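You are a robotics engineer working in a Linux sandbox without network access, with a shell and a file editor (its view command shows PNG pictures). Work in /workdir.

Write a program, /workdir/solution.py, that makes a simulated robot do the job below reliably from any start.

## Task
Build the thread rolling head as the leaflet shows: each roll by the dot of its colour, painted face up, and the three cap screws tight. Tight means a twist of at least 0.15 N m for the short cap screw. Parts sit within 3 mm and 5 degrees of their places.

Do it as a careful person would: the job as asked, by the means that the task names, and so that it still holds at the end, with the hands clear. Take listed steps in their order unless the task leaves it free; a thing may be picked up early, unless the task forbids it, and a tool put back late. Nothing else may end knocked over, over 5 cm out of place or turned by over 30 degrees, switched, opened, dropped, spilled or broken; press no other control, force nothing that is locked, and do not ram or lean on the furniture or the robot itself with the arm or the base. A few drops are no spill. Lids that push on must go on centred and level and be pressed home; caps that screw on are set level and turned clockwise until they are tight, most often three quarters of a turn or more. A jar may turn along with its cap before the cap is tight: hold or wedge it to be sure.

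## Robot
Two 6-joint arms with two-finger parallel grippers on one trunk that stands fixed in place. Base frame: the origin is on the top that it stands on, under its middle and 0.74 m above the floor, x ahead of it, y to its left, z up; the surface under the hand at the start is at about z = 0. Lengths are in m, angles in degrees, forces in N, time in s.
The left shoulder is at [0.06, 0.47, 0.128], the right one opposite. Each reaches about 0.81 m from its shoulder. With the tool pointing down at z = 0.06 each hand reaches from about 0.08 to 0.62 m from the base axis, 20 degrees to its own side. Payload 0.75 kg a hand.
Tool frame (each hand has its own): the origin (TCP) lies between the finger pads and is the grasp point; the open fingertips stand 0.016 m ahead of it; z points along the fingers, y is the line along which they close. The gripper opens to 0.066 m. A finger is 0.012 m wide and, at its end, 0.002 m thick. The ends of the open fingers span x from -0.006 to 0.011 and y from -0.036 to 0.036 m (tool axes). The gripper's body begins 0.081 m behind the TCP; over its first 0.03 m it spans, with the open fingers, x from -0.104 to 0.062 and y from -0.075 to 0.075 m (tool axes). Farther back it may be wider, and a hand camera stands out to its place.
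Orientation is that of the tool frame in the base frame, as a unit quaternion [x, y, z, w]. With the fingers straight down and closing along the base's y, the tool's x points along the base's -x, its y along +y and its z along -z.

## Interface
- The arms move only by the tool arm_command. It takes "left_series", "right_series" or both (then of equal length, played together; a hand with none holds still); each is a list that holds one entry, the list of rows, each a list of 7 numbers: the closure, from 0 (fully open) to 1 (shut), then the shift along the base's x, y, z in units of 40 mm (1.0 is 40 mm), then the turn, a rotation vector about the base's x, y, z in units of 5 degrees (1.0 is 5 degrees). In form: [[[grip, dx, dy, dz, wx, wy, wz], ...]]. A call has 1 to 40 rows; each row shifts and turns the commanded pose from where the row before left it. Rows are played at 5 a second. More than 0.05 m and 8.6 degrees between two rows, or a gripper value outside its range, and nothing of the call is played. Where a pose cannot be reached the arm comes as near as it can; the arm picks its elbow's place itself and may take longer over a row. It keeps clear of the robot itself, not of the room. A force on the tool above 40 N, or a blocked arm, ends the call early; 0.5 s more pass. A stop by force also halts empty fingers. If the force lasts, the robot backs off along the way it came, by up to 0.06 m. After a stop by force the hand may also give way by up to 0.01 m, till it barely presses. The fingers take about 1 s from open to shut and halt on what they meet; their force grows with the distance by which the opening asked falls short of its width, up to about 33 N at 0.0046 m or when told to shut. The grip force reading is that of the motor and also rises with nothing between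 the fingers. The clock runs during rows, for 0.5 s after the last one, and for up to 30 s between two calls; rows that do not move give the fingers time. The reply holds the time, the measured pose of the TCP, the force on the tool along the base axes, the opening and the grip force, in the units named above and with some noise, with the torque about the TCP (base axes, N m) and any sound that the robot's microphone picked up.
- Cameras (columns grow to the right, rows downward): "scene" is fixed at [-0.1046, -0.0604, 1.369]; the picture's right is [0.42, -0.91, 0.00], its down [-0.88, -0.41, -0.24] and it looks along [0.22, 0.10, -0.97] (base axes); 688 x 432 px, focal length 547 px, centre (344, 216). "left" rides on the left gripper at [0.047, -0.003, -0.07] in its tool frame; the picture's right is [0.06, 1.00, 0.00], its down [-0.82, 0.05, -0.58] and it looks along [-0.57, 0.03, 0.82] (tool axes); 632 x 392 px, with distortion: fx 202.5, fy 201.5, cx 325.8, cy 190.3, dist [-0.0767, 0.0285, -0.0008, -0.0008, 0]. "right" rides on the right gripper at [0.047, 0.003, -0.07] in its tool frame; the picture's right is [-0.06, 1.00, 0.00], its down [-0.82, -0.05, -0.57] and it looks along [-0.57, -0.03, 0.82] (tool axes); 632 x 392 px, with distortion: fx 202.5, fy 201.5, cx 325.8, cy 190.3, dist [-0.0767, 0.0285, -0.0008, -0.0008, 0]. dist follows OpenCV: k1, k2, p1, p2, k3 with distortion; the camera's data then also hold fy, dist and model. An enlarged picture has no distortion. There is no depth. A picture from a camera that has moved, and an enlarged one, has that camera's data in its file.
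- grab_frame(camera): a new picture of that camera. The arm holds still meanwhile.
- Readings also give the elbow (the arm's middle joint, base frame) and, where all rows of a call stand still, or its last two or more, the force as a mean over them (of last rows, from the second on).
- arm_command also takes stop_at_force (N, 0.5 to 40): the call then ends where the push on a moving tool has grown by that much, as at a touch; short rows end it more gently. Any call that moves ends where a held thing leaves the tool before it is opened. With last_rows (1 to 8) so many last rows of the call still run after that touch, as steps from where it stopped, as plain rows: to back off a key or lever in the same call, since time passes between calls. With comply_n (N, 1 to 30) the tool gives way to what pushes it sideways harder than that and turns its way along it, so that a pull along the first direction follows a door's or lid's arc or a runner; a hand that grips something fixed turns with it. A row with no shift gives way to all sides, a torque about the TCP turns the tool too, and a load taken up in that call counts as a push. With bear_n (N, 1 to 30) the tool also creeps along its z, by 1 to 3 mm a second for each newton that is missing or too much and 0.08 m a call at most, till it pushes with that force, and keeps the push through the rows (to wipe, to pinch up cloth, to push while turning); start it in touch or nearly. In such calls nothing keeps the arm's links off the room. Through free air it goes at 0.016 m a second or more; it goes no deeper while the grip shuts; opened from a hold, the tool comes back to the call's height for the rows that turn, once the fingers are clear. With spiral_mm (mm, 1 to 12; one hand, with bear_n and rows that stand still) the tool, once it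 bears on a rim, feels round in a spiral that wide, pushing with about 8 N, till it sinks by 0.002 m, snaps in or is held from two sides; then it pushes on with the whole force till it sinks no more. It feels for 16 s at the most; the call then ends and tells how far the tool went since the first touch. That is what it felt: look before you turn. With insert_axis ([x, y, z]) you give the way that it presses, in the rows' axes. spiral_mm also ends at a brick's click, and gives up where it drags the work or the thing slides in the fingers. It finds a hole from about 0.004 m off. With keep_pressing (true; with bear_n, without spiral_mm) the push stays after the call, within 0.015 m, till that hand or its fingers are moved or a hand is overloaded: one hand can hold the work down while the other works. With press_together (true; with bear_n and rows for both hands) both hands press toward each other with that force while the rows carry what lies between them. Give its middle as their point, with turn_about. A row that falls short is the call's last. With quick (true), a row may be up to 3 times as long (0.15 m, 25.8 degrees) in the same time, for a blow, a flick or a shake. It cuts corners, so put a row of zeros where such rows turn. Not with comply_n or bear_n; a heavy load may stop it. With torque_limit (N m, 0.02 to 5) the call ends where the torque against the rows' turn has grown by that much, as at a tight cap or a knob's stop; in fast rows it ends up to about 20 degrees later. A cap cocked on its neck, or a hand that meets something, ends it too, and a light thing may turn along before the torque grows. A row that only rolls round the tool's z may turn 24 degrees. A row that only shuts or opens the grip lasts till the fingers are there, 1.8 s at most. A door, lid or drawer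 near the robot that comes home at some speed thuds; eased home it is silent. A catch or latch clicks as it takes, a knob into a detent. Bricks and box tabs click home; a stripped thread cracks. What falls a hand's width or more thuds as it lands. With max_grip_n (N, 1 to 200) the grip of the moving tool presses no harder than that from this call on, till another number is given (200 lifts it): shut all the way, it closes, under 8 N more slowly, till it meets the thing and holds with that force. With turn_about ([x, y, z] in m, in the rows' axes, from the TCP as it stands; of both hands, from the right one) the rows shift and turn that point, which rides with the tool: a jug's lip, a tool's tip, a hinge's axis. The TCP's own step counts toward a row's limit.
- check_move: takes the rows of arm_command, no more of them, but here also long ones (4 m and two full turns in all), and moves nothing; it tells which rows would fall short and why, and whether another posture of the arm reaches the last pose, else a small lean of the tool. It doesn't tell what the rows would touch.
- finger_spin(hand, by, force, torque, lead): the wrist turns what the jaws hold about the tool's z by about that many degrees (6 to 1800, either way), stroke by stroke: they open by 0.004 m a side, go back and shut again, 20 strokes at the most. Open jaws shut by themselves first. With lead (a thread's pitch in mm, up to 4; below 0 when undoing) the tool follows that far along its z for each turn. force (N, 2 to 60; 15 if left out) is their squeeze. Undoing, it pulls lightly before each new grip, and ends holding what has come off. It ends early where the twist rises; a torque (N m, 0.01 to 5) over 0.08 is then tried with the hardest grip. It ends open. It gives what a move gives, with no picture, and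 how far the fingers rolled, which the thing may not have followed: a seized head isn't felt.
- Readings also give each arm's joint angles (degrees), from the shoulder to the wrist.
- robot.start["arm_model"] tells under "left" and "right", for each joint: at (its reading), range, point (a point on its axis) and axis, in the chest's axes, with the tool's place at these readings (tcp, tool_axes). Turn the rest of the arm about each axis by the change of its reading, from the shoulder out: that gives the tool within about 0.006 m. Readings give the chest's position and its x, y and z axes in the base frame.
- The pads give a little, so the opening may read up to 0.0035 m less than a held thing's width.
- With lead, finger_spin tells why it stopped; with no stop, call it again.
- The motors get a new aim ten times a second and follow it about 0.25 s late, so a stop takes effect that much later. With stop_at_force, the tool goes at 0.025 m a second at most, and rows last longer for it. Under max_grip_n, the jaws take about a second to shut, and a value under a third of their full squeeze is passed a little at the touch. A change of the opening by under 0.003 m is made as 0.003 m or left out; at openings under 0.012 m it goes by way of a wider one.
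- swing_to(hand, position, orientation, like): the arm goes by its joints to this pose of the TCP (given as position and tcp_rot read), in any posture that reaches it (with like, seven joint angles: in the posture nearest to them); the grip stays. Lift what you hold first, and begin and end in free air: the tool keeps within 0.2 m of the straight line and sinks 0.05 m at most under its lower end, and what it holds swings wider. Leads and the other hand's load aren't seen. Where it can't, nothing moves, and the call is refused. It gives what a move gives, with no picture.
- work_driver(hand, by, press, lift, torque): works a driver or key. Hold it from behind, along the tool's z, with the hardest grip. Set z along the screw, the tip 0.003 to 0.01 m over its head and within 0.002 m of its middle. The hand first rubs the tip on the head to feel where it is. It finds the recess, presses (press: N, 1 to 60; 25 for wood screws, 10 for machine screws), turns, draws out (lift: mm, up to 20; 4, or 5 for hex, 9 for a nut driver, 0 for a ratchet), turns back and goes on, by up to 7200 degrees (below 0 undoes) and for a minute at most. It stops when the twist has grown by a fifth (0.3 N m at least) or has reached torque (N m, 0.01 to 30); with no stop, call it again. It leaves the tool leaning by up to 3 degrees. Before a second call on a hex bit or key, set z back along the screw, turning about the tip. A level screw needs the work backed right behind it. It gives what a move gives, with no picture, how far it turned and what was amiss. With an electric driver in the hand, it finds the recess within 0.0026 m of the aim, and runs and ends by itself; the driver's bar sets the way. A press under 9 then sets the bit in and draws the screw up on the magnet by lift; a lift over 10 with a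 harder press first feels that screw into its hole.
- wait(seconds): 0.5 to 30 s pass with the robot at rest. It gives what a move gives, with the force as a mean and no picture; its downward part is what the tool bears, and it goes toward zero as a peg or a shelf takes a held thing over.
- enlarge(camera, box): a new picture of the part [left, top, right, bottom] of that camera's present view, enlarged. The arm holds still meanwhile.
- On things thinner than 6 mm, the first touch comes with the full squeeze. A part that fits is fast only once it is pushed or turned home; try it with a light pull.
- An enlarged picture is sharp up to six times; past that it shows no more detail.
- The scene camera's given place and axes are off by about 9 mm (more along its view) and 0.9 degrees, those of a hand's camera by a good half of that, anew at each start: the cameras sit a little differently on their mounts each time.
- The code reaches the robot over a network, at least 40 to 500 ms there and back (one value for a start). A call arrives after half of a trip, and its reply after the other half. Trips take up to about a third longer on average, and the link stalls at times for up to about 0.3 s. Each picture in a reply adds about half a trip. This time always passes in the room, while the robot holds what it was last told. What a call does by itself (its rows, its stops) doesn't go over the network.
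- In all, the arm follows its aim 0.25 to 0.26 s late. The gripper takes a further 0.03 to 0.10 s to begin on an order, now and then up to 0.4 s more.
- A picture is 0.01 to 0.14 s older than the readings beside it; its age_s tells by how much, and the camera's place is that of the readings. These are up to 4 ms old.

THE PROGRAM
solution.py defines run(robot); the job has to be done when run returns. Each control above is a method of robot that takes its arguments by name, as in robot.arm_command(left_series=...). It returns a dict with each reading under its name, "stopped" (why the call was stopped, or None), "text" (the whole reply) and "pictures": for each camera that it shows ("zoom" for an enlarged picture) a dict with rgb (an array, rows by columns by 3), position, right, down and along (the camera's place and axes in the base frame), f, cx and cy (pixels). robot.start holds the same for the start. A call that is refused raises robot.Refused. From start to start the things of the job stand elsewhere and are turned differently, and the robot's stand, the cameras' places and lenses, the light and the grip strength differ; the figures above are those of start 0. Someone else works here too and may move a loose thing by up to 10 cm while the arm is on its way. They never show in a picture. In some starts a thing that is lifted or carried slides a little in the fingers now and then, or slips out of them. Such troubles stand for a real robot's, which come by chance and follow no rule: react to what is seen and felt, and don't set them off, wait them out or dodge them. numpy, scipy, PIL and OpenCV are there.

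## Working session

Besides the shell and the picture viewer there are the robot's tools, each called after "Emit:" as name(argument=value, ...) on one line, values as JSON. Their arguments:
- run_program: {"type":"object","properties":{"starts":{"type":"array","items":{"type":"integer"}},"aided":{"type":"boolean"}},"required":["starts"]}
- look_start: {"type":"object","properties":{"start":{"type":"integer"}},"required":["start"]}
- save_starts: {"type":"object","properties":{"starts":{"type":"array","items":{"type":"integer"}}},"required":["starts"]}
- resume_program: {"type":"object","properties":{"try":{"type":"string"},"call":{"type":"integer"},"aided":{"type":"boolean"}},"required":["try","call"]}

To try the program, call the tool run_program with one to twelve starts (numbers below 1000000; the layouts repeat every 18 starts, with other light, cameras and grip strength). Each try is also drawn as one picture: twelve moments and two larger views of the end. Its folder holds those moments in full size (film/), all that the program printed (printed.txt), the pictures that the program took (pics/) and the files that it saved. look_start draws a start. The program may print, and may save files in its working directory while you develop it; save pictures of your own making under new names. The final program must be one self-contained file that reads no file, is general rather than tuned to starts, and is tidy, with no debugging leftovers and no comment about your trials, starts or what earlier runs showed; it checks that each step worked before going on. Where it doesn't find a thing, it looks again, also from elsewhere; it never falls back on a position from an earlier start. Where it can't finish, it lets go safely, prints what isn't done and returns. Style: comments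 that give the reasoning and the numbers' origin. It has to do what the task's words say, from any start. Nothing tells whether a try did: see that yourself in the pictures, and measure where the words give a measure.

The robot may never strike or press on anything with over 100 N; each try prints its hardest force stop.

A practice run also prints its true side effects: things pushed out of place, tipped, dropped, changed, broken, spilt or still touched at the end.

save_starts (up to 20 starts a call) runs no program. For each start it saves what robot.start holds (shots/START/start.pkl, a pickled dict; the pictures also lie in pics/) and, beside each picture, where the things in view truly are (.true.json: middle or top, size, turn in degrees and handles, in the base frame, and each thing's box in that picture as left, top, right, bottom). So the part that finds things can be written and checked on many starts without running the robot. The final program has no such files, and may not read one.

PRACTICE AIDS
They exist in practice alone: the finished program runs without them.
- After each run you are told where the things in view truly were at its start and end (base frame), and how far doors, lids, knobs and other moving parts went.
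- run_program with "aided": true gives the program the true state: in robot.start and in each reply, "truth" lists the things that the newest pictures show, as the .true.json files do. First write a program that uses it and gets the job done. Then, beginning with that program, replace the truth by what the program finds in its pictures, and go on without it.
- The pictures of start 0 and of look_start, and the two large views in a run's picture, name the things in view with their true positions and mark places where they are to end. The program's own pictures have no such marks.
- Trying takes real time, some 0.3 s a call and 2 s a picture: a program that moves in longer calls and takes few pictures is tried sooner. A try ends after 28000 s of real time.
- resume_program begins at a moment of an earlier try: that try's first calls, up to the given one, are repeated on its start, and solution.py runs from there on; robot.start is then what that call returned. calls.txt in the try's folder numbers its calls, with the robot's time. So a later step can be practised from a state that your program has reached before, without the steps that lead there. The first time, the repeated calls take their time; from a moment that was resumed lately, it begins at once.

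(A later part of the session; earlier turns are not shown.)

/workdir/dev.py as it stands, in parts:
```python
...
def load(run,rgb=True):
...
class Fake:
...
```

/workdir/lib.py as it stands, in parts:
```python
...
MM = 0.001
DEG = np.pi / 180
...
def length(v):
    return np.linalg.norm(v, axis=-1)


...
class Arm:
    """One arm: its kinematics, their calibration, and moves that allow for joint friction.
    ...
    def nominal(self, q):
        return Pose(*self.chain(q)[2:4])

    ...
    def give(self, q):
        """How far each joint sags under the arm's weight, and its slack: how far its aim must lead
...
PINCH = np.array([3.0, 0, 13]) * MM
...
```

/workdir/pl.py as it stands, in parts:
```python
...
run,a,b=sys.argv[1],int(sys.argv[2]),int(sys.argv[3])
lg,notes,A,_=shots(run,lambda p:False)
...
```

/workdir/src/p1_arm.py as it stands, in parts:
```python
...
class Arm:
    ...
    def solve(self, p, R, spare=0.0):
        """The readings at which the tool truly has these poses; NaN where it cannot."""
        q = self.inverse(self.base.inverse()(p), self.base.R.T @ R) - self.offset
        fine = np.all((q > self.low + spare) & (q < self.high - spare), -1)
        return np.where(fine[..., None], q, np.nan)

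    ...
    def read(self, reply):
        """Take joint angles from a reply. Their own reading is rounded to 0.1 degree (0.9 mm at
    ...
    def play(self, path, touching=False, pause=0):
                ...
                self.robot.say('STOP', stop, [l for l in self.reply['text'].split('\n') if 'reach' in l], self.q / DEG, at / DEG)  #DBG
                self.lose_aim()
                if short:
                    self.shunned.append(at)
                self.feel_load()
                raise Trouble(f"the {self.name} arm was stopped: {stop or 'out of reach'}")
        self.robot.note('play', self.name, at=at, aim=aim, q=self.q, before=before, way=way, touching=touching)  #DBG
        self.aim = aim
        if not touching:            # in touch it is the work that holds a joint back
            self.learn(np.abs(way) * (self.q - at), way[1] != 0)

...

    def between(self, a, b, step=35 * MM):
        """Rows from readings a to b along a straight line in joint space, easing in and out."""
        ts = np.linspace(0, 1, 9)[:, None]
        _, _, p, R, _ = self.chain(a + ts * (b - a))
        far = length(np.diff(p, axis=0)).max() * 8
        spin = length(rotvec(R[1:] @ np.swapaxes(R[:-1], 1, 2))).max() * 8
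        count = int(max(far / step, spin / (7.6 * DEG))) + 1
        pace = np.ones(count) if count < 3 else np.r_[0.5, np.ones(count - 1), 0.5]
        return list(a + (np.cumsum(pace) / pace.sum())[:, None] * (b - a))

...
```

```bash
cd /workdir && cat src/p8r*.py src/p9*.py; cat dev.py
```

```text
# ---------------------------------------------------------------- putting things right

class Recovering(Handling):
    """Gets clear after a trouble, and finds out anew where everything is."""

    def back_off(self, arm):
        """Open fingers that hold nothing loose, and lift the hand slowly out of the work."""
        arm.read(self.robot.wait(seconds=1))
        arm.feel_load()
        if not arm.held and arm.opening > 2 * MM:
            arm.set_opening(arm.opening + TO_LET_GO)
        for up in np.arange(OVER_HEAD - arm.pose(PINCH)[2], 0, -10 * MM):
            if arm.reaches(arm.pose.shifted(up * EZ)):
                return arm.ease_to(arm.pose.shifted(up * EZ), step=8 * MM, touching=True)

    def take_stock(self):
        """Find the head and all the parts, from more places as long as something is missing."""
        bench = self.bench
        shots = self.survey()
        if self.begun:
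            self.review_head()
        more = self.closer_pictures()
        while bench.missing():
            pictures = next(more, None)
            if pictures is None:
                break
            shots += pictures
            bench.things += [] if bench.all_of(LEAFLET) else find_leaflet(shots)
            for shot in pictures:
                self.take_in(shot)
            self.robot.say('closer: missing', [s.name for s in bench.missing()])  #DBG

    def review_head(self):
        """If the parts of the present step do not add up, see which of them sit on the head: one
        may have dropped into its place, or have been drawn out of it again."""
        bench = self.bench
        keys = bench.step()
        if any(bench.count(shape) != PARTS.count(shape) for shape, _ in keys):
            for key in keys:
                if key not in bench.mounted:
                    bench.mount(key, unscrewed(key))
            self.doubtful = list(dict.fromkeys(self.doubtful + keys))
        if self.doubtful:
            self.confirm()

    def free_places(self, shape, but=None):
        """Places on the bench with room for a part and the fingers, the most central first."""
        bench = self.bench
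        spots = np.array([(x, y, 5 * MM) for x in np.arange(0.18, 0.45, 0.02) for y in np.arange(-0.2, 0.42, 0.02)])
        others = [t for t in bench.fixed + bench.things + [bench.head] if t is not but]
        room = np.min([solid.gap(spots) for t in others for solid in t.obstacles], 0)
        spots = spots[room > length((shape.corners - shape.middle)).max() + 25 * MM]
        return sorted(spots, key=lambda spot: length(spot[:2] - (0.30, 0.04)))

    def put_aside(self, arm):
        """Set the load down at a free place, upright or lying, as the hold allows."""
        shape, hold = arm.held.shape, arm.held.pose.inverse()
        spots = sorted(self.free_places(shape), key=lambda spot: length(spot - arm.pose.p))[:60:4]
        options = [(placing(self.bench, arm, shape, hold, pose, graze=2 * MM)[0], pose)
                   for spot in spots for pose in upright_at(shape, spot) + lying_at(shape, spot)]
        self.robot.say('put aside', shape.name)  #DBG
        self.set_down(arm, min(options, key=lambda option: option[0])[1])


# ---------------------------------------------------------------- the job

PITCH = 1.25 * MM               # of an M8 thread
TURNING_GRIP = 27.5 * MM * EZ   # on a screw; the fingertips then stay 4.5 mm clear of the plate
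TIGHT = 0.15                    # N m, from the task
MOST_TROUBLES = 8               # in a row, with no part added and no screw tightened


class Job(Recovering):
    """Builds the head step by step."""

    def __init__(self, robot):
        super().__init__(robot)
        self.begun = False      # whether a part has been touched
        self.origin = None      # where the body was found
        self.tight = set()      # the keys of the tight screws

    def choose(self, keys):
        """The easiest way to bring some loose part straight to one of these seats."""
        options = []
        for arm in self.arms:
            for thing in self.bench.all_of(keys[0][0]):
                ways = grasps(self.bench, arm, thing)
                for key in keys:
                    cost, hold = transfer(self.bench, arm, thing, self.bench.head.pose * unscrewed(key), ways)
                    options.append((cost + (arm in self.parked), arm, thing, hold))
        if not options:
            raise Trouble(f"no {keys[0][0].name} is to be seen")
        return min(options, key=lambda option: option[0])

    def hand_over(self, keys, to_beat):
        """Set a part down where, and so that, an arm can take it to one of these seats at less
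        than that cost; returns whether there was such a way."""
        bench, shape, best = self.bench, keys[0][0], (np.inf,)

        def onward(thing, pose):
            cost = min(transfer(bench, arm, Thing(shape, pose), bench.head.pose * unscrewed(keys[0]))[0] for arm in self.arms)
            if thing.pose.axis[2] < -0.5 and lying(pose):       # half way up is a gain in itself
                return min(cost, 30)
            return cost if cost < to_beat - 3 else np.inf

        for thing in bench.all_of(shape):
            ways = {arm: grasps(bench, arm, thing) for arm in self.arms}
            for spot in self.free_places(shape, thing)[:90:6]:
                for pose in upright_at(shape, spot) * (shape not in (SPINDLE, SCREW)) + lying_at(shape, spot):
                    cost, hold, arm = min((transfer(bench, arm, thing, pose, ways[arm]) + (arm,) for arm in self.arms),
                                          key=lambda option: option[0])
                    if cost < best[0]:
                        best = min(best, (cost + onward(thing, pose), arm, thing, hold, pose), key=lambda option: option[0])
                if best[0] < 16:
                    break
            if best[0] < np.inf:
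                cost, arm, thing, hold, pose = best
                self.robot.say('hand over', shape.name, arm.name, cost, thing.centre / MM, pose.p / MM, pose.axis)  #DBG
                self.take(arm, thing, hold)
                self.set_down(arm, pose)
                return True
        return False

    def fetch(self, keys):
        """Take up a part for one of these seats, or move it to where that is easier."""
        self.robot.tag = keys[0][0].name; self.robot.checkpoint(self, globals())  #DBG
        self.begun = True
        cost, arm, thing, hold = self.choose(keys)
        if cost > 25 and self.hand_over(keys, cost):
            return
        if cost == np.inf:
            raise Trouble(f"no way was found to bring the {thing.shape.name} to the head")
        self.robot.say('fetch', thing.shape.name, arm.name, cost, thing.centre / MM, 'lean', angle_between((thing.pose * hold).axis, -EZ) / DEG)  #DBG
        self.take(arm, thing, hold)

    def deliver(self, arm, keys):
        """Put the load on at the easiest of these seats, or aside if its hold suits none."""
        self.robot.tag = arm.held.shape.name  #DBG
        cost, key = min(((self.way_on(arm, key)[0], key) for key in keys if key[0] is arm.held.shape),
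                        key=lambda option: option[0], default=(np.inf, None))
        self.robot.say('deliver', arm.held.shape.name, key and key[1], cost, 'lean', angle_between(arm.held.pose.axis, -EZ) / DEG)  #DBG
        if cost == np.inf:
            self.put_aside(arm)
        else:
            self.put_on(arm, key)

    def spin_pose(self, place):
        """The cost, the arm and the tool's pose with which a screw's head at a place is turned.
        The tool stands on the screw's axis, and leans only as far as the arm's reach demands."""
        way, lean = (x.ravel() for x in np.meshgrid(np.arange(12) * 30 * DEG, np.array([0, 2, 4, 6, 9]) * DEG))
        options = []
        for arm in self.arms:
            R = turn(heading(way) * lean[:, None]) @ pointing(np.arctan2(*(place - arm.shoulder)[1::-1]))
            p = place - PINCH[2] * R[..., 2]
            q = arm.solve(p, R, SPARE)
            cost = (lean / (3 * DEG))**2 + (np.maximum(65 * DEG - q[:, 2], 0) / (12 * DEG))**2 + (arm is self.right)
            cost += sum(12 * np.exp(-(length((q - bad)[:, :5]) / (5 * DEG))**2) for bad in arm.shunned)
            options += [(c, arm, Pose(*pose)) for c, *pose in zip(cost, p, R) if not np.isnan(c)]
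        return min(options, key=lambda option: option[0], default=(np.inf, None, None))

    def stroke(self, arm, key, upright):
        """Grip a screw's head and turn it as far as the wrist goes, following its thread down.
        Returns the most twist felt at the end, or 0 while the screw cannot be home yet."""
        bench = self.bench
        height = bench.mounted[key].pose.p[2] - seat(*key).p[2]
        first, last = arm.roll_room()
        middle = arm.solve(upright.p, upright.R)[5]

        def stance(roll):
            """The hand turns about its pinch, or else the head would work out of the fingers."""
            R = upright.R @ about(EZ, roll - middle)
            up = max(height - (roll - first) / (2 * np.pi) * PITCH, 0)
            return Pose((bench.head.pose * seat(*key))(TURNING_GRIP + up * EZ) - R @ PINCH, R)

        def path(a, b, step):
            poses = [stance(roll) for roll in np.linspace(a, b, int((b - a) / step) + 2)[1:]]
            return arm.through(poses)

        arm.roll_to(first)
        for _ in range(3):
            if length(arm.off_by(stance(first), PINCH)) > 1.3 * MM:
                arm.ease_to(stance(first), PINCH)
                arm.trim(stance(first), PINCH, 0.8 * MM)
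        off = arm.off_by(stance(first), PINCH)  #DBG
        arm.set_opening(0)
        if not SCREW.width - SQUEEZE < arm.opening < SCREW.width + 1.5 * MM:
            raise Trouble("the fingers missed the screw")
        left, twist = height - (last - first) / (2 * np.pi) * PITCH, 0.0
        felt = []  #DBG
        if left > -0.2 * MM:
            arm.play(path(first, last, 8 * DEG), touching=True)
        else:
            # The twist rises and falls with each sixth of a turn as the pads ride over the head's
            # corners, so it is read in small steps through the last sixth.
            arm.play(path(first, last - 66 * DEG, 8 * DEG), touching=True)
            for q in path(last - 66 * DEG, last, 6 * DEG):
                arm.play([q], touching=True, pause=1)
                twist = max(twist, arm.torque[2])
                felt.append(round(arm.torque[2] * 100))  #DBG
        self.robot.say('  stroke', off / MM, arm.opening / MM, 'height', left / MM, arm.torque[2] * 100, felt, arm.force, arm.off_by(stance(last), PINCH) / MM, [(round(t['centre'][2] * 1e3), t['yaw']) for t in self.robot.truth or [] if 'cap screw' in t['name'] and length(np.array(t['centre'][:2]) - arm.pose.p[:2]) < .02])  #DBG
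        arm.set_opening(SCREW.width + TO_TAKE)
        bench.mount(key, seat(*key).shifted(max(left, 0) * EZ))
        return twist

    def tighten(self, key):
        """Turn a screw in with the fingers till it is tight."""
        bench = self.bench
        self.robot.tag = 'tighten'; self.robot.checkpoint(self, globals())  #DBG

        def height():
            return bench.mounted[key].pose.p[2] - seat(*key).p[2]

        def stance():
            _, arm, pose = self.spin_pose((bench.head.pose * bench.mounted[key].pose)(TURNING_GRIP))
            if not arm:
                raise Trouble("no arm reaches the screw upright")
            return arm, pose

        arm, upright = stance()
        self.robot.say('tighten', key[1], arm.name, angle_between(upright.axis, -EZ) / DEG)  #DBG
        arm.closure = 0.0
        self.go(arm, upright.shifted(30 * MM * EZ))
        self.inspect(arm, key)
        if height() > THREAD - 2 * MM:      # it has not been turned yet, so its height is known
            bench.mount(key, unscrewed(key))
        arm, upright = stance()
        self.go(arm, upright.shifted(30 * MM * EZ))
        self.come_down(arm, upright, SCREW.width + TO_TAKE, 0.6 * MM)
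        # The fingers slip round a tight screw, and each stroke of that still draws it a little
        # tighter. So unless the twist is well over the mark, it must pass it in three strokes.
        twists = []
        while max(twists, default=0) < 1.6 * TIGHT and sum(twist >= TIGHT for twist in twists) < 3:
            if len(twists) == 14:           # 7 strokes run it down
                raise Trouble("the screw does not get tight")
            twists.append(self.stroke(arm, key, upright))
        arm.ease_to(arm.pose.shifted(20 * MM * EZ))
        arm.roll_to(0)
        self.inspect(arm, key)
        if height() > 2 * MM:
            raise Trouble("the screw is stuck above its seat")
        self.tight.add(key)

    def draw_out(self):
        """Slide the bare body outward if a post stands too near the trunk to be reached upright.
        The shut fingers pull it by its bore, so it does not turn. It stays within 43 mm of where
        it was found; returns whether it was moved."""
        bench, arm = self.bench, self.left
        self.origin = bench.head.pose.p if self.origin is None else self.origin

        def cost(shift):
            return sum(self.spin_pose(bench.head.pose(np.r_[post, POST_TOP + 20] * MM) + shift)[0] for post in POSTS)

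        def free(shift):
            edge = np.vstack([bench.head.pose(rim(62 * MM, 2 * MM, count=48)) + share * shift for share in (0.5, 1)])
            return min(solid.gap(edge).min() for thing in bench.things for solid in thing.obstacles) > 0

        if cost(0) < 4:
            return False
        goals = [self.origin + far * heading(way) for far in np.array([15, 25, 35, 43]) * MM for way in np.arange(-5, 6) * 15 * DEG]
        shifts = [(goal - bench.head.pose.p) * (1, 1, 0) for goal in goals]
        shift = min(filter(free, shifts), key=lambda s: min(cost(s), 99) + length(s) / (50 * MM), default=0 * EZ)
        bore = (BODY_TOP - 4) * MM * EZ
        R = pointing(*(x.ravel() for x in np.meshgrid(SPINS, np.array([0, 8, 16, -8, -16]) * DEG)))
        p, hand = bench.head.pose(bore) - R @ PINCH, hand_points(0)
        ways = costs(bench, arm, p + 12 * MM * EZ, R, hand) + costs(bench, arm, p + shift, R, hand, bench.head)
        self.robot.tag = 'draw'; self.robot.checkpoint(self, globals()); self.robot.say('draw out', shift / MM, cost(0), cost(shift), ways.min())  #DBG
        if not cost(shift) < cost(0) - 1 or length(shift) > 50 * MM or ways.min() == np.inf:
            return False
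        R = R[np.argmin(ways)]
        arm.closure = 0.0
        self.go(arm, Pose(bench.head.pose(bore) - R @ PINCH + 75 * MM * EZ, R))
        self.look_at_head(self.picture_of_head(arm))
        start = Pose(bench.head.pose(bore) - R @ PINCH, R)
        self.come_down(arm, start, 0)
        # The soft arm trails its aim by some 15 mm under the body's friction; that is added on.
        play = 5 * MM * unit(shift)         # of the fingers in the bore
        end, lead = start.shifted(shift + play), np.zeros(3)
        for _ in range(4):
            arm.ease_to(end.shifted(lead), PINCH, 4 * MM, touching=True)
            lag = -arm.off_by(end, PINCH)
            self.robot.say('  pulled', lag / MM, arm.force)  #DBG
            if length(lag) < 3 * MM:
                break
            lead = np.clip(lead + 0.8 * lag, -22 * MM, 22 * MM)
        moved = (arm.pose(PINCH) - start(PINCH) - play) * (1, 1, 0)
        bench.head = Thing(bench.head.shape, bench.head.pose.shifted(moved))
        arm.ease_to(start.shifted(moved + 5 * MM * EZ), PINCH, touching=True)
        arm.ease_to(start.shifted(moved + 75 * MM * EZ), PINCH, 15 * MM)
        arm.set_opening(FULL_OPENING)
        self.look_at_head(self.picture_of_head(arm))
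        return True

    def undone(self):
        """What is still to do, in words."""
        return ([f"{shape.name} {i + 1} is not on" for keys in STEPS for shape, i in keys if (shape, i) not in self.bench.mounted]
                + [f"screw {key[1] + 1} is not tight" for key in STEPS[-1] if key not in self.tight])

    def advance(self):
        """Do the next thing. All three screws go in before any is tightened, as the plate has play."""
        self.tight &= set(self.bench.mounted)
        keys, loaded = self.bench.open_seats(), [arm for arm in self.arms if arm.held]
        if loaded:
            self.deliver(loaded[0], keys)
        elif not self.begun and self.draw_out():
            pass
        elif keys:
            self.fetch(keys)
        else:
            self.tighten(next(key for key in STEPS[-1] if key not in self.tight))

    def build(self):
        """Work through the steps. After a trouble: get clear, take stock and go on from there."""
        troubles, fewest, lost = 0, len(self.undone()), True
        for _ in range(150):
            try:
                if lost:
                    for arm in self.arms if troubles else ():
                        self.back_off(arm)
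                    self.take_stock()
                    lost = False
                if not self.undone():
                    break
                self.advance()
            except (Trouble, self.robot.Refused) as trouble:
                print(f"Trouble: {trouble}")
                self.robot.say('TROUBLE', trouble); self.robot.checkpoint(self, globals())  #DBG
                troubles, lost = troubles + 1, True
                if troubles > MOST_TROUBLES:
                    break
            if len(self.undone()) < fewest:
                troubles, fewest = 0, len(self.undone())
        self.withdraw()
        print("Not done: " + "; ".join(self.undone()) if self.undone() else "The head is built and its screws are tight.")

    def withdraw(self):
        """Leave with empty hands, well clear of the work."""
        for arm in self.arms:
            for action in [self.back_off] + [self.put_aside] * bool(arm.held) + [self.park]:
                try:
                    action(arm)
                except (Trouble, self.robot.Refused) as trouble:
                    print(f"Trouble: {trouble}")
"""development helpers: logging wrapper and loaders"""
import numpy as np, pickle, time, glob, cv2
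class Log:
    def __init__(s,robot):
        s.r=robot; s.start=robot.start; s.Refused=robot.Refused; s.log=[('start',{},s.strip(robot.start),None)]; s.tag=None; s.notes=[]; s.now=0; s.last=None; s.out=open('say.txt','w'); s.truth=robot.start.get('truth')
    def strip(s,r):
        o={k:v for k,v in r.items() if k!='pictures'}
        o['pictures']={c:{k:v for k,v in p.items() if k!='rgb'} for c,p in r.get('pictures',{}).items()}
        return o
    def note(s,*a,**k): s.notes.append((len(s.log)-1,a,pickle.loads(pickle.dumps(plain(k)))))
    def say(s,*a):
        with np.printoptions(precision=1,suppress=True,linewidth=200): print(f'[{len(s.log)-1} {s.now:.0f}s]',*[(round(float(x),2) if isinstance(x,(float,np.floating)) else x) for x in a],flush=True,file=s.out)
    def shot(s,sh): s.flush(); s.last=(len(s.log)-1,sh)
    def flush(s):
        if s.last: s.notes.append((s.last[0],('fits',),dict(fits=[(p.astype('f4'),g.astype('f2')) for p,g in s.last[1].fits[-8:]],held=plain(s.last[1].held and (s.last[1].held.shape.name,s.last[1].held.pose)))))
    def __getattr__(s,n):
        f=getattr(s.r,n)
        def g(**kw):
            t=time.time(); r=f(**kw); o=s.strip(r); o['real']=time.time()-t; s.now=r.get('time_s',s.now); s.truth=r.get('truth',s.truth)
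            s.log.append((n,kw,o,s.tag))
            if len(s.log)%50==0: s.save()
            return r
        return g
    def save(s): pickle.dump((s.log,s.notes),open('log.pkl','wb'))
def plain(x):
    if isinstance(x,dict): return {k:plain(v) for k,v in x.items()}
    if isinstance(x,(list,tuple)): return [plain(v) for v in x]
    if type(x).__name__=='Pose': return ('Pose',x.p,x.R)
    return x
def load(run,rgb=True):
    lg,notes=pickle.load(open(run+'/log.pkl','rb')); fs=[f for f in glob.glob(run+'/pics/*.png') if not f.split('/')[-1].startswith('000')]
    fs.sort(key=lambda f:int(f.split('/')[-1].split('_')[0]))
    out=[]; k=0; last=lg[0][2]
    for i,(n,kw,r,tag) in enumerate(lg):
        if 'left_position' in r: last=r
        if i and r['pictures']:
            p=dict(list(r['pictures'].values())[0]); p['file']=fs[k]; k+=1
            if rgb: p['rgb']=cv2.imread(p['file'])[:,:,::-1].copy()
            p['cam']=kw['camera']; p['read']=last; p['tag']=tag; p['truth']=r.get('truth'); p['i']=i; out.append(p)
    return lg,notes,out
class Fake:
    def __init__(s,lg): s.start=lg[0][2]
    def note(s,*a,**k): pass
    def shot(s,sh): pass
    def say(s,*a):
        with np.printoptions(precision=1,suppress=True,linewidth=200): print(*a)

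def _named(G):
    o={('cls',k):v for k,v in G.items() if isinstance(v,type) and k in('Pose','Solid','Arm','Shape','Thing','Bench','Job','Handling','Looking','Recovering')}
    for k,v in G.items():
        for x in (v if isinstance(v,list) else [v]):
            if type(x).__name__=='Shape' and k.isupper(): o['shape',x.name]=x
    return o
def dump_job(job,G,path):
    ids={id(v):k for k,v in _named(G).items()}; ids[id(job.robot)]=('robot',)
    class P(pickle.Pickler):
        def persistent_id(s,o): return ids.get(id(o))
    lens=[a.lens for a in job.arms]; rep=[a.reply for a in job.arms]
    for a in job.arms: a.lens={k:v for k,v in a.lens.items() if k!='rgb'}; a.reply={k:v for k,v in a.reply.items() if k!='pictures'}
    P(open(path,'wb')).dump(job.__dict__)
def load_job(robot,G,path,cls='Job'):
    N=_named(G); N[('robot',)]=robot
    class U(pickle.Unpickler):
        def persistent_load(s,k): return N[k]
    job=object.__new__(G[cls]); job.__dict__.update(U(open(path,'rb')).load()); return job
def _ck(s,job,G): dump_job(job,G,f'{s.dir}ck_{len(s.log)-1+s.base}.pkl')
Log.checkpoint=_ck; Log.dir=''; Log.base=0; Fake.checkpoint=lambda *a:None
class Replay:
    "returns the logged replies"
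    class Refused(Exception): pass
    def __init__(s,run):
        s.lg,_,ps=load(run); s.start=s.lg[0][2]; s.k=0; s.ps={p['i']:p for p in ps}
    def __getattr__(s,n):
        def g(**kw):
            s.k+=1
            if s.k>=len(s.lg): raise EOFError
            m,k2,r,_=s.lg[s.k]
            if m!=n: raise EOFError(f'call {s.k}: {n} but logged {m}')
            r=dict(r)
            if s.k in s.ps: r['pictures']={'zoom':s.ps[s.k]}
            return r
        return g
```

```bash
cd /workdir && cat pl.py pv.py ev.py off2.py viz.py tw2.py; ls runs | tail -15; cat runs/023_start18/say.txt | grep -n "down\|TROUBLE" | head -20
```

```text
# pl.py RUN a b : the plays
import sys; from viz import *
run,a,b=sys.argv[1],int(sys.argv[2]),int(sys.argv[3])
lg,notes,A,_=shots(run,lambda p:False)
with np.printoptions(precision=2,suppress=True,linewidth=200):
  for i,t,k in notes:
    if t[0]=='play' and a<=i<=b:
        arm=A[t[1]]; r=lg[i][2]; print(i,t[1][0],len(lg[i][1][t[1]+'_series'][0]),'T' if k['touching'] else ' ','miss',(k['q']-k['at'])/DEG,'way',k['way'].astype(int),'mm',((arm.true(k['q'])(PINCH)-arm.true(k['at'])(PINCH))/MM).round(1),'z %.1f'%(arm.true(k['q'])(PINCH)[2]/MM),r[t[1]+'_ft_force'],r[t[1]+'_gripper_width'])
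# pv.py RUN out idx... : the program's pictures at these call numbers with the fits drawn
import sys; from viz import *
run=sys.argv[1]; idx=[int(x) for x in sys.argv[3:]]
lg,notes,ps=load(run,False); F={i:k for i,a,k in notes if a[0]=='fits'}; ims=[]; L=[]
for i in idx:
    p=min(ps,key=lambda p:abs(p['i']-i)); im=(255*(cv2.imread(p['file'])/255)**.7).astype('u1')
    for px,g in F.get(p['i'],{}).get('fits',[]):
        for (x,y),k in zip(px,g): cv2.circle(im,(int(x*8+.5),int(y*8+.5)),8,(0,255,255) if k>.5 else (0,0,255),-1,cv2.LINE_AA,3)
    ims.append(im); L.append(p['i'])
sheet(ims,sys.argv[2],cols=2 if len(ims)<=4 else 3,scale=.9 if len(ims)<=4 else .66,labels=L)
# ev.py RUNS : things that moved while not held / slips / slides
import pickle,sys,numpy as np
for run in sys.argv[1:]:
    lg,notes=pickle.load(open(run+'/log.pkl','rb')); known={}; out=[]
    prev=None
    for i,(n,kw,r,tag) in enumerate(lg):
        T=r.get('truth')
        if r.get('stopped') and 'torque' not in r['stopped']: out.append(f"  {i} {r['time_s']}s {tag} STOP {r['stopped'][:70]} rows {len((kw.get('left_series') or kw.get('right_series'))[0])}")
        snd=[l for l in r.get('text','').split('\n') if 'sound' in l.lower() or 'heard' in l.lower()]
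        if snd: out.append(f'  {i} {tag} {snd[0][:80]}')
        if not T: continue
        if 'left_position' in r: hands=[np.array(r[h+'_position']) for h in('left','right')]
        for t in T:
            if any(k in t['name'] for k in('ring','spindle','screw')) and 'block' not in t['name']:
                c=np.array(t['centre']); L=known.setdefault(t['name'],[])
                if c[2]<.04 and min(np.linalg.norm(c-h) for h in hands)>.04 and not any(np.linalg.norm(c-x)<.006 for x in L):
                    L.append(c)
                    if len(L)>3 and c[2]<.03: out.append(f"  {i} {tag} new place of {t['name']} {c} tilt {t['tilt']}")
                continue
            c=np.array(t['centre']); o=known.get(t['name'])
            if o is not None and np.linalg.norm(c-o[0])>.004 and c[2]<.04 and (min(np.linalg.norm(c-h) for h in hands)>.04 or 'body' in t['name']): out.append(f"  {i} {tag} {t['name']} {o[0]} -> {c} yaw {o[1]}->{t['yaw']} tilt {t['tilt']} (last seen {o[2]})")
            if o is None or np.linalg.norm(c-o[0])>.004: known[t['name']]=(c,t['yaw'],i)
            else: known[t['name']]=(o[0],o[1],i)
    print(run); print('\n'.join(out))
"""offline: planning calls on checkpoints"""
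from lib import *; import lib, dev, pickle, time
def ck(run,n):
    lg,_=pickle.load(open(run+'/log.pkl','rb'))
    J=dev.load_job(dev.Fake(lg),vars(lib),f'{run}/ck_{n}.pkl')
    for k,v in dict(doubtful=[],begun=True,origin=None,tight=set()).items(): J.__dict__.setdefault(k,v)
    return J
if __name__=='__main__':
    for n in (53,138,245,265,307):
        J=ck('runs/017_start6',n); keys=J.bench.open_seats(); t=time.time()
        cost,arm,thing,hold=J.choose(keys); print(keys[0][0].name,cost,arm.name,time.time()-t)
        if cost>25:
            J.take=lambda *a:None; J.set_down=lambda *a:None; print(J.hand_over(keys,cost),time.time()-t); continue
        arm.held=Thing(thing.shape,hold.inverse()); arm.opening=thing.shape.width; c,l,ab=J.way_on(arm,keys[0]); v=vantage(J.bench,arm,ab); print(c,(v.p-ab.p)/MM,time.time()-t)
        J.set_down=lambda a,p:print('aside',p.p,p.axis); J.put_aside(arm); print(time.time()-t)
        J.gets_to=lambda a,p:print(a.name,(p*a.mount).p-J.bench.head.pose.p); arm.held=None; list(J.close_ups(J.bench.head.pose(.05*EZ),.06)); print(time.time()-t)
from lib import *; from dev import *
def shots(run,pick=lambda p:True,cal=None):
    lg,notes,ps=load(run); A={h:Arm(Fake(lg),h) for h in ('left','right')}; out=[]
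    C=pickle.load(open('v/cals.pkl','rb')).get(run,{})
    for i,a,k in notes:
        if a[0]=='cal' and 'base' in k: C[a[1]]=k
    for h,k in (C.items() if cal!=False else ()): a=A[h]; a.offset=k['offset']; a.mount=Pose(*k['mount'][1:]); a.base=Pose(*k['base'][1:]); a.calibrated=True
    for p in ps:
        if p['cam'] not in A or not pick(p): continue
        a=A[p['cam']]; a.read(p['read']); s=Shot(p,a); s.p=p; out.append(s)
    return lg,notes,A,out
def draw(s,gamma=.8):
    im=(255*(s.rgb[:,:,::-1]/255)**gamma).astype('u1').copy()
    for px,g in getattr(s,'fits',[]):
        for (x,y),k in zip(px,g): cv2.circle(im,(int(x*8+.5),int(y*8+.5)),7,(0,255,255) if k>.5 else (0,0,255),-1,cv2.LINE_AA,3)
    return im
def wire(im,s,solid,col=(255,255,0)):
    if ((solid.corners-s.camera.p)@s.camera.axis).min()<.005: return
    cv2.polylines(im,[cv2.convexHull(s.project(solid.corners).astype('i4'))],True,col,1,cv2.LINE_AA)
def sheet(ims,out,cols=3,scale=.7,labels=None):
    ims=[cv2.resize(i,(int(632*scale),int(392*scale)),interpolation=cv2.INTER_AREA) for i in ims]
    for k,i in enumerate(ims):
        if labels: cv2.putText(i,str(labels[k]),(3,13),0,.45,(255,255,255),1,cv2.LINE_AA)
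    while len(ims)%cols: ims.append(0*ims[0])
    cv2.imwrite(out,np.vstack([np.hstack(ims[j:j+cols]) for j in range(0,len(ims),cols)]))
def truths(lg):
    T={}
    for n,kw,r,tag in lg[::-1]:
        for t in r.get('truth') or []: T[(t['name'],tuple(np.round(np.array(t['centre'])*200).tolist()))]=t
    o={}
    for (n,_),t in T.items(): o.setdefault(n,[]).append(t)
    return o

def rect(s,pose,z,half,ppm=4,grid=5):
    n=int(2*half*ppm); g=(np.arange(n)+.5)/ppm-half; X,Y=np.meshgrid(g,-g)
    px=s.project(pose(np.dstack([X,Y,0*X+z])*MM)).astype('f4'); im=cv2.remap(draw0(s),px[...,0],px[...,1],cv2.INTER_CUBIC); o=im.copy()
    for v in np.arange(-(half//grid)*grid,half,grid):
        k=int((v+half)*ppm); c=(0,0,255) if v==0 else (255,255,0) if v%(2*grid)==0 else (128,128,0); cv2.line(o,(k,0),(k,n),c,1); cv2.line(o,(0,k),(n,k),c,1)
    return cv2.addWeighted(im,.7,o,.3,0)
def draw0(s,gamma=.7): return (255*(s.rgb[:,:,::-1]/255)**gamma).astype('u1')
# tw2.py RUN a b : per call, pinch offset from the true screw in the tool frame
import sys; from viz import *
run,a,b=sys.argv[1],int(sys.argv[2]),int(sys.argv[3])
lg,notes,A,_=shots(run,lambda p:False)
for i in range(a,b+1):
    n,kw,r,tag=lg[i]
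    if n!='arm_command': continue
    h='left' if 'left_series' in kw else 'right'; rows=np.array(kw[h+'_series'][0]); arm=A[h]; arm.read(r)
    T=r['truth']; body=[t for t in T if 'body' in t['name']]
    S=min([t for t in T if 'cap screw' in t['name']],key=lambda t:length(np.array(t['centre'])-arm.pose.p))
    print(i,len(rows),'g%.2f'%rows[0,0],'q6 %.0f'%(arm.q[5]/DEG),'w%.1f'%(arm.opening*1e3),'F%.0f'%r[h+'_finger_force'],'tq',int(r[h+'_torque'][2]*100),'pinch',(arm.pose(PINCH)/MM).round(1),'toolx',arm.pose.R[:2,0].round(1),'|',S['centre'],S['yaw'],body and body[0]['yaw'],(r['stopped'] or '')[:20])
021_start6
021_start7
022_start6
023_start18
023_start19
023_start20
023_start21
023_start22
023_start23
023_start24
023_start25
023_start26
023_start27
023_start28
023_start29
10:[61 120s]     down [ 0.5  0.2 -1.5] [-42.4  32.3  76.9   2.4  71.9   7.1]
26:[84 164s]     down [ 0.9 -0.2 -0.6] [-42.1  36.   70.2  -0.7  68.1  23.5]
41:[106 204s]     down [ 0.2 -0.9  3.4] [-44.5  39.1  64.8   4.4  62.4  -9.8]
56:[128 249s]     down [ 1.   0.7 -3.3] [-14.8  27.6  92.6   2.5  60.8 -16.5]
62:[133 258s] TROUBLE the ring cannot be put on as it is held
66:[156 290s] TROUBLE the ring cannot be set down as it is held
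70:[179 326s] TROUBLE the ring cannot be set down as it is held
74:[202 361s] TROUBLE the ring cannot be set down as it is held
78:[225 397s] TROUBLE the ring cannot be set down as it is held
82:[248 432s] TROUBLE the ring cannot be set down as it is held
86:[271 468s] TROUBLE the ring cannot be set down as it is held
90:[294 504s] TROUBLE the ring cannot be set down as it is held
94:[317 539s] TROUBLE the ring cannot be set down as it is held
```

```bash
cd /workdir && python3 pl.py runs/023_start18 95 130; cat > ln.py <<'E'
# ln.py RUNS: how well does one move's miss predict the next one's?
import sys,pickle,numpy as np
from viz import *
R=[]
for run in sys.argv[1:]:
    lg,notes=pickle.load(open(run+'/log.pkl','rb')); A={h:Arm(Fake(lg),h) for h in('left','right')}
    last={}
    for i,t,k in notes:
        if t[0]!='play': continue
        h=t[1]; arm=A[h]; rows=np.array(lg[i][1][h+'_series'][0])
        if not k['way'].any(): continue
        fast=np.abs(rows[-1,1:]).max()>1e-9
        # error that the uncorrected model would have had: q - (aim + sag - way*slack)
        sag,slack=arm.give(k['at']); 
        miss=np.abs(k['way'])*(k['q']-k['at'])
        z=(arm.nominal(k['q']).p-arm.nominal(k['at']).p)[2]
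        cur=dict(fast=fast,miss=miss,way=k['way'],z=z,touch=k['touching'],i=i,run=run,tag=lg[i][3],last=np.linalg.norm(rows[-1,1:4])*40)
        if h in last: R.append((last[h],cur))
        last[h]=cur
pickle.dump(R,open('v/ln.pkl','wb'))
for name,sel in(('fast->slow',lambda a,b:a['fast'] and not b['fast']),('slow->slow',lambda a,b:not a['fast'] and not b['fast'])):
    P=[(a,b) for a,b in R if sel(a,b) and not a['touch'] and not b['touch']]
    print(name,len(P))
    for j in range(6):
        X=np.array([(a['miss'][j],b['miss'][j]) for a,b in P if a['way'][j] and b['way'][j]])/DEG
        print(' j',j,len(X),'sd',X.std(0).round(2),'mean',X.mean(0).round(2),'slope',np.polyfit(X[:,0],X[:,1],1).round(2))
    X=np.array([(a['z'],b['z']) for a,b in P if a['way'][1] and b['way'][1]])/MM
    print(' z',len(X),'sd',X.std(0).round(2),'mean',X.mean(0).round(2),'slope',np.polyfit(X[:,0],X[:,1],1).round(2),np.percentile(abs(X[:,1]),[50,90,99]).round(1))
E
python3 ln.py runs/023_*
```

```text
95 l 9 T miss [-0.14 -0.13  0.25  0.07 -0.27 -0.06] way [ 0  1  1  0 -1  0] mm [-0.9 -0.3 -0.1] z 62.5 [0.4, -2.3, 2.5] 0.013
96 l 8 T miss [-0.04 -0.28 -0.2   0.11  0.42 -0.36] way [ 0  1  1  0 -1  0] mm [0.  0.1 3.2] z 55.8 [0.6, 0.1, 8.4] 0.013
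97 l 3   miss [-0.03  0.04 -0.06 -0.11  0.09  0.11] way [0 0 0 0 0 0] mm [-0.5 -0.3 -0. ] z 55.8 [-0.5, 0.7, -1.4] 0.02
98 l 8 T miss [ 0.03 -0.27  0.56 -0.02 -0.32 -0.12] way [ 0 -1 -1  0  1  0] mm [-0.7  1.4 -0.7] z 80.1 [-0.7, 0.2, -2.2] 0.02
99 l 2   miss [ 0.09 -0.36  0.64  0.03 -0.27 -0.14] way [ 0 -1 -1 -1  1  1] mm [-0.4  2.1 -0.5] z 124.5 [-2.0, -0.7, -1.7] 0.0659
101 l 6   miss [ 0.33  0.73 -1.49 -0.02  0.99  0.19] way [ 1  1 -1  1 -1  1] mm [3.8 0.9 0.9] z 106.8 [-2.5, 1.8, -0.7] 0.0659
103 l 3   miss [ 0.02  0.05 -0.05 -0.01 -0.3   0.02] way [0 0 0 0 0 0] mm [ 1.  -0.8  0.1] z 106.9 [-3.1, 3.6, -0.8] 0.0235
104 l 9   miss [-0.09 -0.08  0.45  0.02 -0.54 -0.23] way [-1  1  1  0 -1  0] mm [-0.6 -0.6 -1.5] z 57.1 [1.6, -1.4, 1.4] 0.0235
105 l 7   miss [-0.06  0.13  0.59  0.04 -0.49 -0.36] way [ 1  1  1  0 -1  0] mm [-1.3  0.5 -4.4] z 42.2 [-3.8, 3.4, -0.1] 0.0235
106 l 6   miss [ 0.   -0.2  -0.27 -0.01  0.24  0.08] way [ 0  1 -1  0  0  0] mm [ 0.5 -0.5  3.4] z 44.0 [-4.0, 4.7, -0.4] 0.0235
107 l 3   miss [-0.01  0.01 -0.02  0.01 -0.02 -0.01] way [0 0 0 0 0 0] mm [ 0.1 -0.2  0.1] z 44.1 [-1.8, 2.6, -0.4] 0.013
108 l 9 T miss [ 0.01  0.15 -0.13 -0.02  0.17 -0.  ] way [ 0 -1 -1  0  1  0] mm [-0.1  0.1 -0.9] z 73.3 [0.4, 0.0, -3.7] 0.013
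109 l 9   miss [-0.33 -0.25  0.41 -0.02 -0.07 -0.3 ] way [-1 -1  1 -1  1  1] mm [-3.4 -0.4 -0.1] z 147.6 [4.1, -6.0, -0.1] 0.013
112 l 4   miss [ 0.1  -0.31  0.41 -0.15 -0.13  0.15] way [ 1 -1  1 -1 -1 -1] mm [-0.4  1.4  0.5] z 108.4 [3.1, -6.1, -0.5] 0.013
113 l 8   miss [-0.    0.14 -0.29  0.18  0.3  -0.27] way [ 0  1  1  0 -1  0] mm [0.6 0.  0.2] z 87.1 [0.5, -1.2, 2.3] 0.013
115 l 7   miss [-0.12  0.12 -0.2   0.13  0.29 -0.33] way [-1  1  1  0 -1  0] mm [-0.6 -0.3 -0.1] z 79.0 [-0.2, 0.8, 0.3] 0.013
116 l 3   miss [-0.01  0.05  0.02 -0.12  0.02 -0.07] way [1 0 0 0 0 0] mm [-0.5 -0.  -0.6] z 78.4 [-0.2, 0.8, -0.6] 0.013
117 l 8 T miss [-0.04 -0.05 -0.24  0.28  0.29 -0.21] way [ 0  1  1  0 -1  0] mm [0.6 0.  1.6] z 68.7 [0.4, 0.5, 0.4] 0.013
118 l 8 T miss [-0.01 -0.47  0.04  0.13 -0.27 -0.56] way [ 0  1  1  0 -1  1] mm [ 0.9 -1.   4.2] z 61.3 [-0.8, 0.8, 7.9] 0.013
119 l 3   miss [ 0.01 -0.03  0.05 -0.08 -0.28  0.01] way [0 0 0 0 0 0] mm [ 0.2 -0.7  0.2] z 61.4 [1.1, -2.7, 1.2] 0.02
120 l 8 T miss [-0.02  0.04 -0.11  0.2  -0.03 -0.19] way [ 0 -1 -1  0  1  0] mm [ 0.7 -0.3  0.4] z 86.8 [0.0, -0.3, -1.9] 0.02
121 l 2   miss [ 0.09 -0.11  0.26 -0.19 -0.06  0.11] way [ 0 -1 -1 -1  1  1] mm [-0.4  0.9 -0.6] z 124.4 [0.2, -0.2, -2.4] 0.0659
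123 l 13   miss [ 0.03 -1.13 -0.2   0.18  0.13 -0.3 ] way [ 1 -1  1 -1  1 -1] mm [1.8 0.4 9.7] z 80.2 [1.6, -0.9, 0.0] 0.0659
125 l 3   miss [ 0.04  0.03  0.08 -0.19  0.16 -0.  ] way [0 0 0 0 0 0] mm [-1.1 -0.1 -0.6] z 79.6 [-0.4, -0.2, -1.1] 0.0359
126 l 9   miss [ 0.02  1.15 -0.63  0.1   0.36  0.06] way [ 0  1  1  0 -1  1] mm [ 0.5  0.4 -6. ] z 17.8 [1.6, 0.5, 1.9] 0.0359
127 l 6   miss [ 0.    0.12 -0.52  0.01  0.3   0.02] way [ 0 -1  1  0 -1  0] mm [ 1.9 -0.4  1.5] z 13.2 [4.4, -0.8, 0.1] 0.0359
128 l 7   miss [ 0.07  0.66 -0.39 -0.05  0.09  0.08] way [ 0  1  1  0 -1  0] mm [ 0.8  0.2 -3.3] z 2.4 [1.9, -0.9, 6.3] 0.0359
129 l 3   miss [-0.56  0.01 -0.   -0.07 -0.36 -0.3 ] way [0 0 0 0 0 0] mm [ 0.1 -4.8 -0.1] z 2.4 [2.3, -2.8, 7.2] 0.0246
130 l 9 T miss [ 0.21 -0.14  0.29 -0.05 -0.23 -0.02] way [ 0 -1 -1  0  1  0] mm [-0.2  1.6 -0.3] z 32.1 [2.0, -0.7, -1.7] 0.0246
fast->slow 338
 j 0 178 sd [0.22 0.13] mean [ 0.   -0.01] slope [-0.12 -0.01]
 j 1 337 sd [0.28 0.22] mean [-0.05  0.01] slope [-0.02  0.01]
 j 2 336 sd [0.43 0.3 ] mean [0.05 0.01] slope [0.05 0.01]
 j 3 86 sd [0.32 0.32] mean [0.05 0.05] slope [0.19 0.04]
 j 4 336 sd [0.33 0.29] mean [-0.07 -0.07] slope [ 0.16 -0.06]
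 j 5 129 sd [0.37 0.32] mean [-0.1  -0.05] slope [ 0.05 -0.04]
 z 337 sd [1.35 1.19] mean [ 0.24 -0.02] slope [-0.36  0.06] [0.7 1.9 3.5]
slow->slow 947
 j 0 249 sd [0.24 0.16] mean [-0.02 -0.  ] slope [0.29 0.  ]
 j 1 594 sd [0.2  0.17] mean [0.   0.03] slope [0.1  0.03]
 j 2 597 sd [0.28 0.23] mean [-0.02 -0.03] slope [ 0.28 -0.03]
 j 3 41 sd [0.43 0.43] mean [-0.09 -0.04] slope [0.43 0.  ]
 j 4 488 sd [0.3  0.23] mean [-0.    0.01] slope [0.31 0.01]
 j 5 99 sd [0.43 0.37] mean [-0.06 -0.  ] slope [0.39 0.02]
 z 594 sd [1.2  1.05] mean [0.1 0. ] slope [-0.26  0.03] [0.6 1.7 3.4]
```

```bash
cd /workdir && cat > ln2.py <<'E'
import sys,pickle,numpy as np,glob
from viz import *
S=[]
for run in glob.glob('runs/023_*')+glob.glob('runs/021_*'):
    try: lg,notes=pickle.load(open(run+'/log.pkl','rb'))
    except: continue
    A={h:Arm(Fake(lg),h) for h in('left','right')}; C={h:np.zeros(6) for h in A}; seq={h:[] for h in A}
    for i,t,k in notes:
        if t[0]!='play': continue
        h=t[1]; arm=A[h]; rows=np.array(lg[i][1][h+'_series'][0]); way=k['way']
        if not way.any(): continue
        fast=np.abs(rows[-1,1:]).max()>1e-9; miss=np.abs(way)*(k['q']-k['at'])
        J=np.array([(arm.nominal(k['q']+1e-5*e)(PINCH)-arm.nominal(k['q'])(PINCH))/1e-5 for e in np.eye(6)]).T
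        Jz=np.array([(arm.nominal(k['q']+1e-5*e).p-arm.nominal(k['q']).p)[2]/1e-5 for e in np.eye(6)])
        r=max(length((arm.nominal(k['q']).p-arm.shoulder)[:2]),.2)
        seq[h].append(dict(e=miss+np.abs(way)*C[h],m=np.abs(way),fast=fast,touch=k['touching'],J=J,Jz=Jz,r=r,idle=(1-np.abs(way))*(k['q']-k['at'])))
        if not k['touching']:
            C[h]=C[h]+.4*miss
            if way[1]: C[h][1]+=-.5*(Jz@miss)/r
    S+=list(seq.values())
def sim(gs,gf,zs,zf,clip,zclip):
    out=[]
    for seq in S:
        C=np.zeros(6); prev=True
        for s in seq:
            miss=s['e']-s['m']*C
            if not s['fast'] and not s['touch']: out.append(np.r_[s['J']@(miss+s['idle'])/MM,prev,s['m'][1]])
            prev=s['fast']
            if not s['touch']:
                g,z=(gf,zf) if s['fast'] else (gs,zs)
                m=np.clip(miss,-clip*DEG,clip*DEG); C=C+g*m
                if s['m'][1]: C[1]-=z*np.clip(s['Jz']@miss,-zclip*MM,zclip*MM)/s['r']
    o=np.array(out); o=o[o[:,4]>0]
    return ' '.join('%s xy %.2f z %.2f z99 %.1f max %.1f|'%(n,np.sqrt((x[:,:2]**2).sum(1).mean()),x[:,2].std(),np.percentile(abs(x[:,2]),99),abs(x[:,2]).max()) for n,x in(('afterfast',o[o[:,3]>0]),('afterslow',o[o[:,3]==0])))
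for a in [(.4,.4,.5,.5,9,99),(.4,.4,.2,.2,9,99),(.4,.4,.2,.1,.6,3),(.6,.4,0,0,9,99),(.6,.4,.1,.1,.6,3),(.7,.3,0,0,.7,3),(.7,.2,0,0,.7,3),(.6,.3,0,0,.7,3),(.6,.3,.1,.1,.7,3),(.6,.3,.1,.2,.7,3),(.5,.3,.1,.2,.7,3),(.5,.5,0,0,.6,3),(.5,.5,0,0,9,3),(.6,0,0,0,9,3),(.4,.4,0,0,9,3)]: print(a,sim(*a))
E
python3 ln2.py
```

```text
(0.4, 0.4, 0.5, 0.5, 9, 99) afterfast xy 1.29 z 1.13 z99 3.0 max 6.0| afterslow xy 0.82 z 1.04 z99 3.3 max 4.5|
(0.4, 0.4, 0.2, 0.2, 9, 99) afterfast xy 1.29 z 1.03 z99 2.7 max 4.5| afterslow xy 0.82 z 0.98 z99 2.8 max 4.7|
(0.4, 0.4, 0.2, 0.1, 0.6, 3) afterfast xy 1.31 z 1.07 z99 3.2 max 5.2| afterslow xy 0.85 z 1.01 z99 3.0 max 4.6|
(0.6, 0.4, 0, 0, 9, 99) afterfast xy 1.33 z 1.01 z99 2.7 max 4.3| afterslow xy 0.84 z 0.97 z99 2.7 max 4.7|
(0.6, 0.4, 0.1, 0.1, 0.6, 3) afterfast xy 1.35 z 1.07 z99 3.2 max 5.4| afterslow xy 0.86 z 1.04 z99 3.0 max 5.2|
(0.7, 0.3, 0, 0, 0.7, 3) afterfast xy 1.37 z 1.11 z99 3.5 max 6.4| afterslow xy 0.87 z 1.05 z99 3.3 max 6.0|
(0.7, 0.2, 0, 0, 0.7, 3) afterfast xy 1.41 z 1.19 z99 3.8 max 6.9| afterslow xy 0.88 z 1.09 z99 3.7 max 6.2|
(0.6, 0.3, 0, 0, 0.7, 3) afterfast xy 1.35 z 1.11 z99 3.6 max 6.3| afterslow xy 0.85 z 1.04 z99 3.3 max 5.7|
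(0.6, 0.3, 0.1, 0.1, 0.7, 3) afterfast xy 1.34 z 1.06 z99 3.3 max 5.8| afterslow xy 0.85 z 1.03 z99 3.0 max 5.3|
(0.6, 0.3, 0.1, 0.2, 0.7, 3) afterfast xy 1.34 z 1.05 z99 2.9 max 5.4| afterslow xy 0.85 z 1.03 z99 3.1 max 5.1|
(0.5, 0.3, 0.1, 0.2, 0.7, 3) afterfast xy 1.31 z 1.05 z99 3.0 max 5.3| afterslow xy 0.84 z 1.02 z99 3.0 max 4.9|
(0.5, 0.5, 0, 0, 0.6, 3) afterfast xy 1.34 z 1.10 z99 3.4 max 5.1| afterslow xy 0.85 z 1.04 z99 3.2 max 5.2|
(0.5, 0.5, 0, 0, 9, 3) afterfast xy 1.33 z 1.03 z99 2.7 max 4.3| afterslow xy 0.83 z 0.98 z99 2.7 max 4.8|
(0.6, 0, 0, 0, 9, 3) afterfast xy 1.72 z 1.47 z99 4.6 max 7.5| afterslow xy 0.91 z 1.06 z99 3.2 max 4.5|
(0.4, 0.4, 0, 0, 9, 3) afterfast xy 1.29 z 1.05 z99 2.8 max 4.3| afterslow xy 0.82 z 1.00 z99 2.9 max 4.8|
```

```bash
cd /workdir && python3 - <<'E'
import re
s=open('src/p1_arm.py').read()
a=s.index("        if not touching:            # in touch it is the work"); b=s.index("    def between(")
s=s[:a]+'''        # Half of what the joints ended up off is put down to their aims: a move's own scatter is as
        # large as the lasting error. In touch it is the work that holds a joint back.
        if not touching:
            self.aim = aim + 0.5 * np.abs(way) * (self.q - at)

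'''+s[b:]
s=s.replace('''        fine = np.all((q > self.low + spare) & (q < self.high - spare), -1)
''','''        # A joint that has been pushed past a limit may stay there, or the arm could not get away.
        low, high = np.minimum(self.low, self.q - 0.2 * DEG), np.maximum(self.high, self.q + 0.2 * DEG)
        fine = np.all((q > low + spare) & (q < high - spare), -1)
''')
open('src/p1_arm.py','w').write(s)
E
grep -n -B3 -A12 "^\[227" runs/023_start21/say.txt | cut -c1-220; python3 pv.py runs/023_start21 v/a.png 227 222; grep -n "TROUBLE\|survey:" runs/023_start27/say.txt | cut -c1-330 | head -12
```

```text
122-[221 368s]   lower to 33.5 [ 0.1 -0.1 34.6] [ 0.2 -0.2  0.5] 34.4
123-[222 371s]   lower to 20.5 [ 0.2  0.1 21.9] [-0.2  0.4  0.2] 34.4
124-[223 374s]   lower to -3.0 [ 0.8 -0.8  0.3] [0.3 2.9 7.9] 34.4
125:[227 379s]   head 0.47 0.53 [ 0.1 -0.1 -0.4] [-0.1 -0.   0.2]
126:[227 379s] TROUBLE the head is not where it was
127-[246 396s] survey: missing [] head [181.5 165.4   0.1] 0.93 leaflet(543,-184) leaflet(523,-58) spindle block(399,218) screw block(427,-54) screw(427,-31) plate(523,385) blue roll(148,52) screw(399,-181) yellow roll(2
128-[248 402s]   head 0.9 0.82 [0.1 0.1 0.1] [0.1 0.1 0. ]
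129-[248 402s]   seated red roll 0 0.56 0.89 [-0.7  1.2  0.5] [-0.1 -0.3 -0. ]
130-[248 402s] fetch blue roll left 2.53 [148.4  52.1  13.7] lean 7.52
131-[251 413s]   look blue roll [100 100 100 100] [-0.2 -0.8  0.2] 0.07
132-[253 417s]     trim 0.14 [-0.  -0.6  0.8]
133-[255 421s]     down [ 0.2 -0.9  0.5] [-75.3  26.   92.2  -4.5  65.3 -43.5]
134-[256 422s]   shut 35.1 22.9 [-0.6 -0.6  0.1]
135-[257 425s] deliver blue roll 1 0.61 lean 7.29
136-[259 427s]   load 0.93 1.0 grip [0.2 0.1 0.3] foot [0.2 0.1 0.3] [ 0.  -0.1  0.1]
137-[260 427s]   head 0.93 0.78 [-0.1 -0.3  0. ] [-0.   0.1  0. ]
138-[263 430s]   head 0.98 0.52 [ 0.1 -0.2 -0.1] [-0. -0. -0.]
4:[53 93s] survey: missing [] head [256.9 -11.1  -0. ] 0.93 leaflet(497,-9) leaflet(497,-6) spindle(372,84) ring(398,361) ring(266,145) ring(235,401) plate(43,311) screw(356,-123) spindle block(386,124) screw block(417,-97) spindle(399,165) spindle(386,124) screw(310,-229) red roll(304,-315) screw(198,-109) yellow roll(97,-271) 
132:[239 488s] TROUBLE the fingers missed the yellow roll
133:[264 525s] survey: missing ['plate'] head [257.1 -11.5   0.2] 0.97 leaflet(497,-9) leaflet(497,-6) spindle block(386,126) screw(310,-229) screw(356,-123) screw block(417,-97) screw(198,-110) yellow roll(137,-217) screw(415,-31) screw(416,-76)
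158:[304 617s] TROUBLE the left arm was stopped: stopped in row 6 (left hand): the held thing left the tool; the commanded pose is now the measured one
159:[327 649s] survey: missing [] head [257.  -11.5   0.1] 0.93 leaflet(497,-9) leaflet(497,-6) spindle block(386,126) plate(46,296) screw(356,-123) screw block(417,-97) screw(310,-229) screw(198,-110) screw(416,-75) screw(417,-119)
178:[353 712s] TROUBLE the screw is not where it was
179:[378 749s] survey: missing [] head [257.3 -11.5  -0.3] 0.95 leaflet(497,-9) leaflet(497,-6) spindle block(386,126) screw(310,-228) screw(356,-123) screw block(417,-97) screw(198,-110) screw(415,-32) screw(416,-75)
197:[388 780s] TROUBLE the screw is not where it was
198:[413 817s] survey: missing [] head [257.3 -11.4   0.2] 0.95 leaflet(497,-9) leaflet(497,-6) spindle block(386,126) screw(310,-229) screw(356,-123) screw block(417,-97) screw(198,-110) screw(417,-119)
216:[423 848s] TROUBLE the screw is not where it was
217:[448 885s] survey: missing [] head [257.  -11.2   0.1] 0.95 leaflet(497,-9) leaflet(497,-6) screw(356,-123) spindle block(386,124) screw block(417,-97) screw(198,-109) screw(310,-229) screw(416,-32)
235:[458 916s] TROUBLE the screw is not where it was
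```

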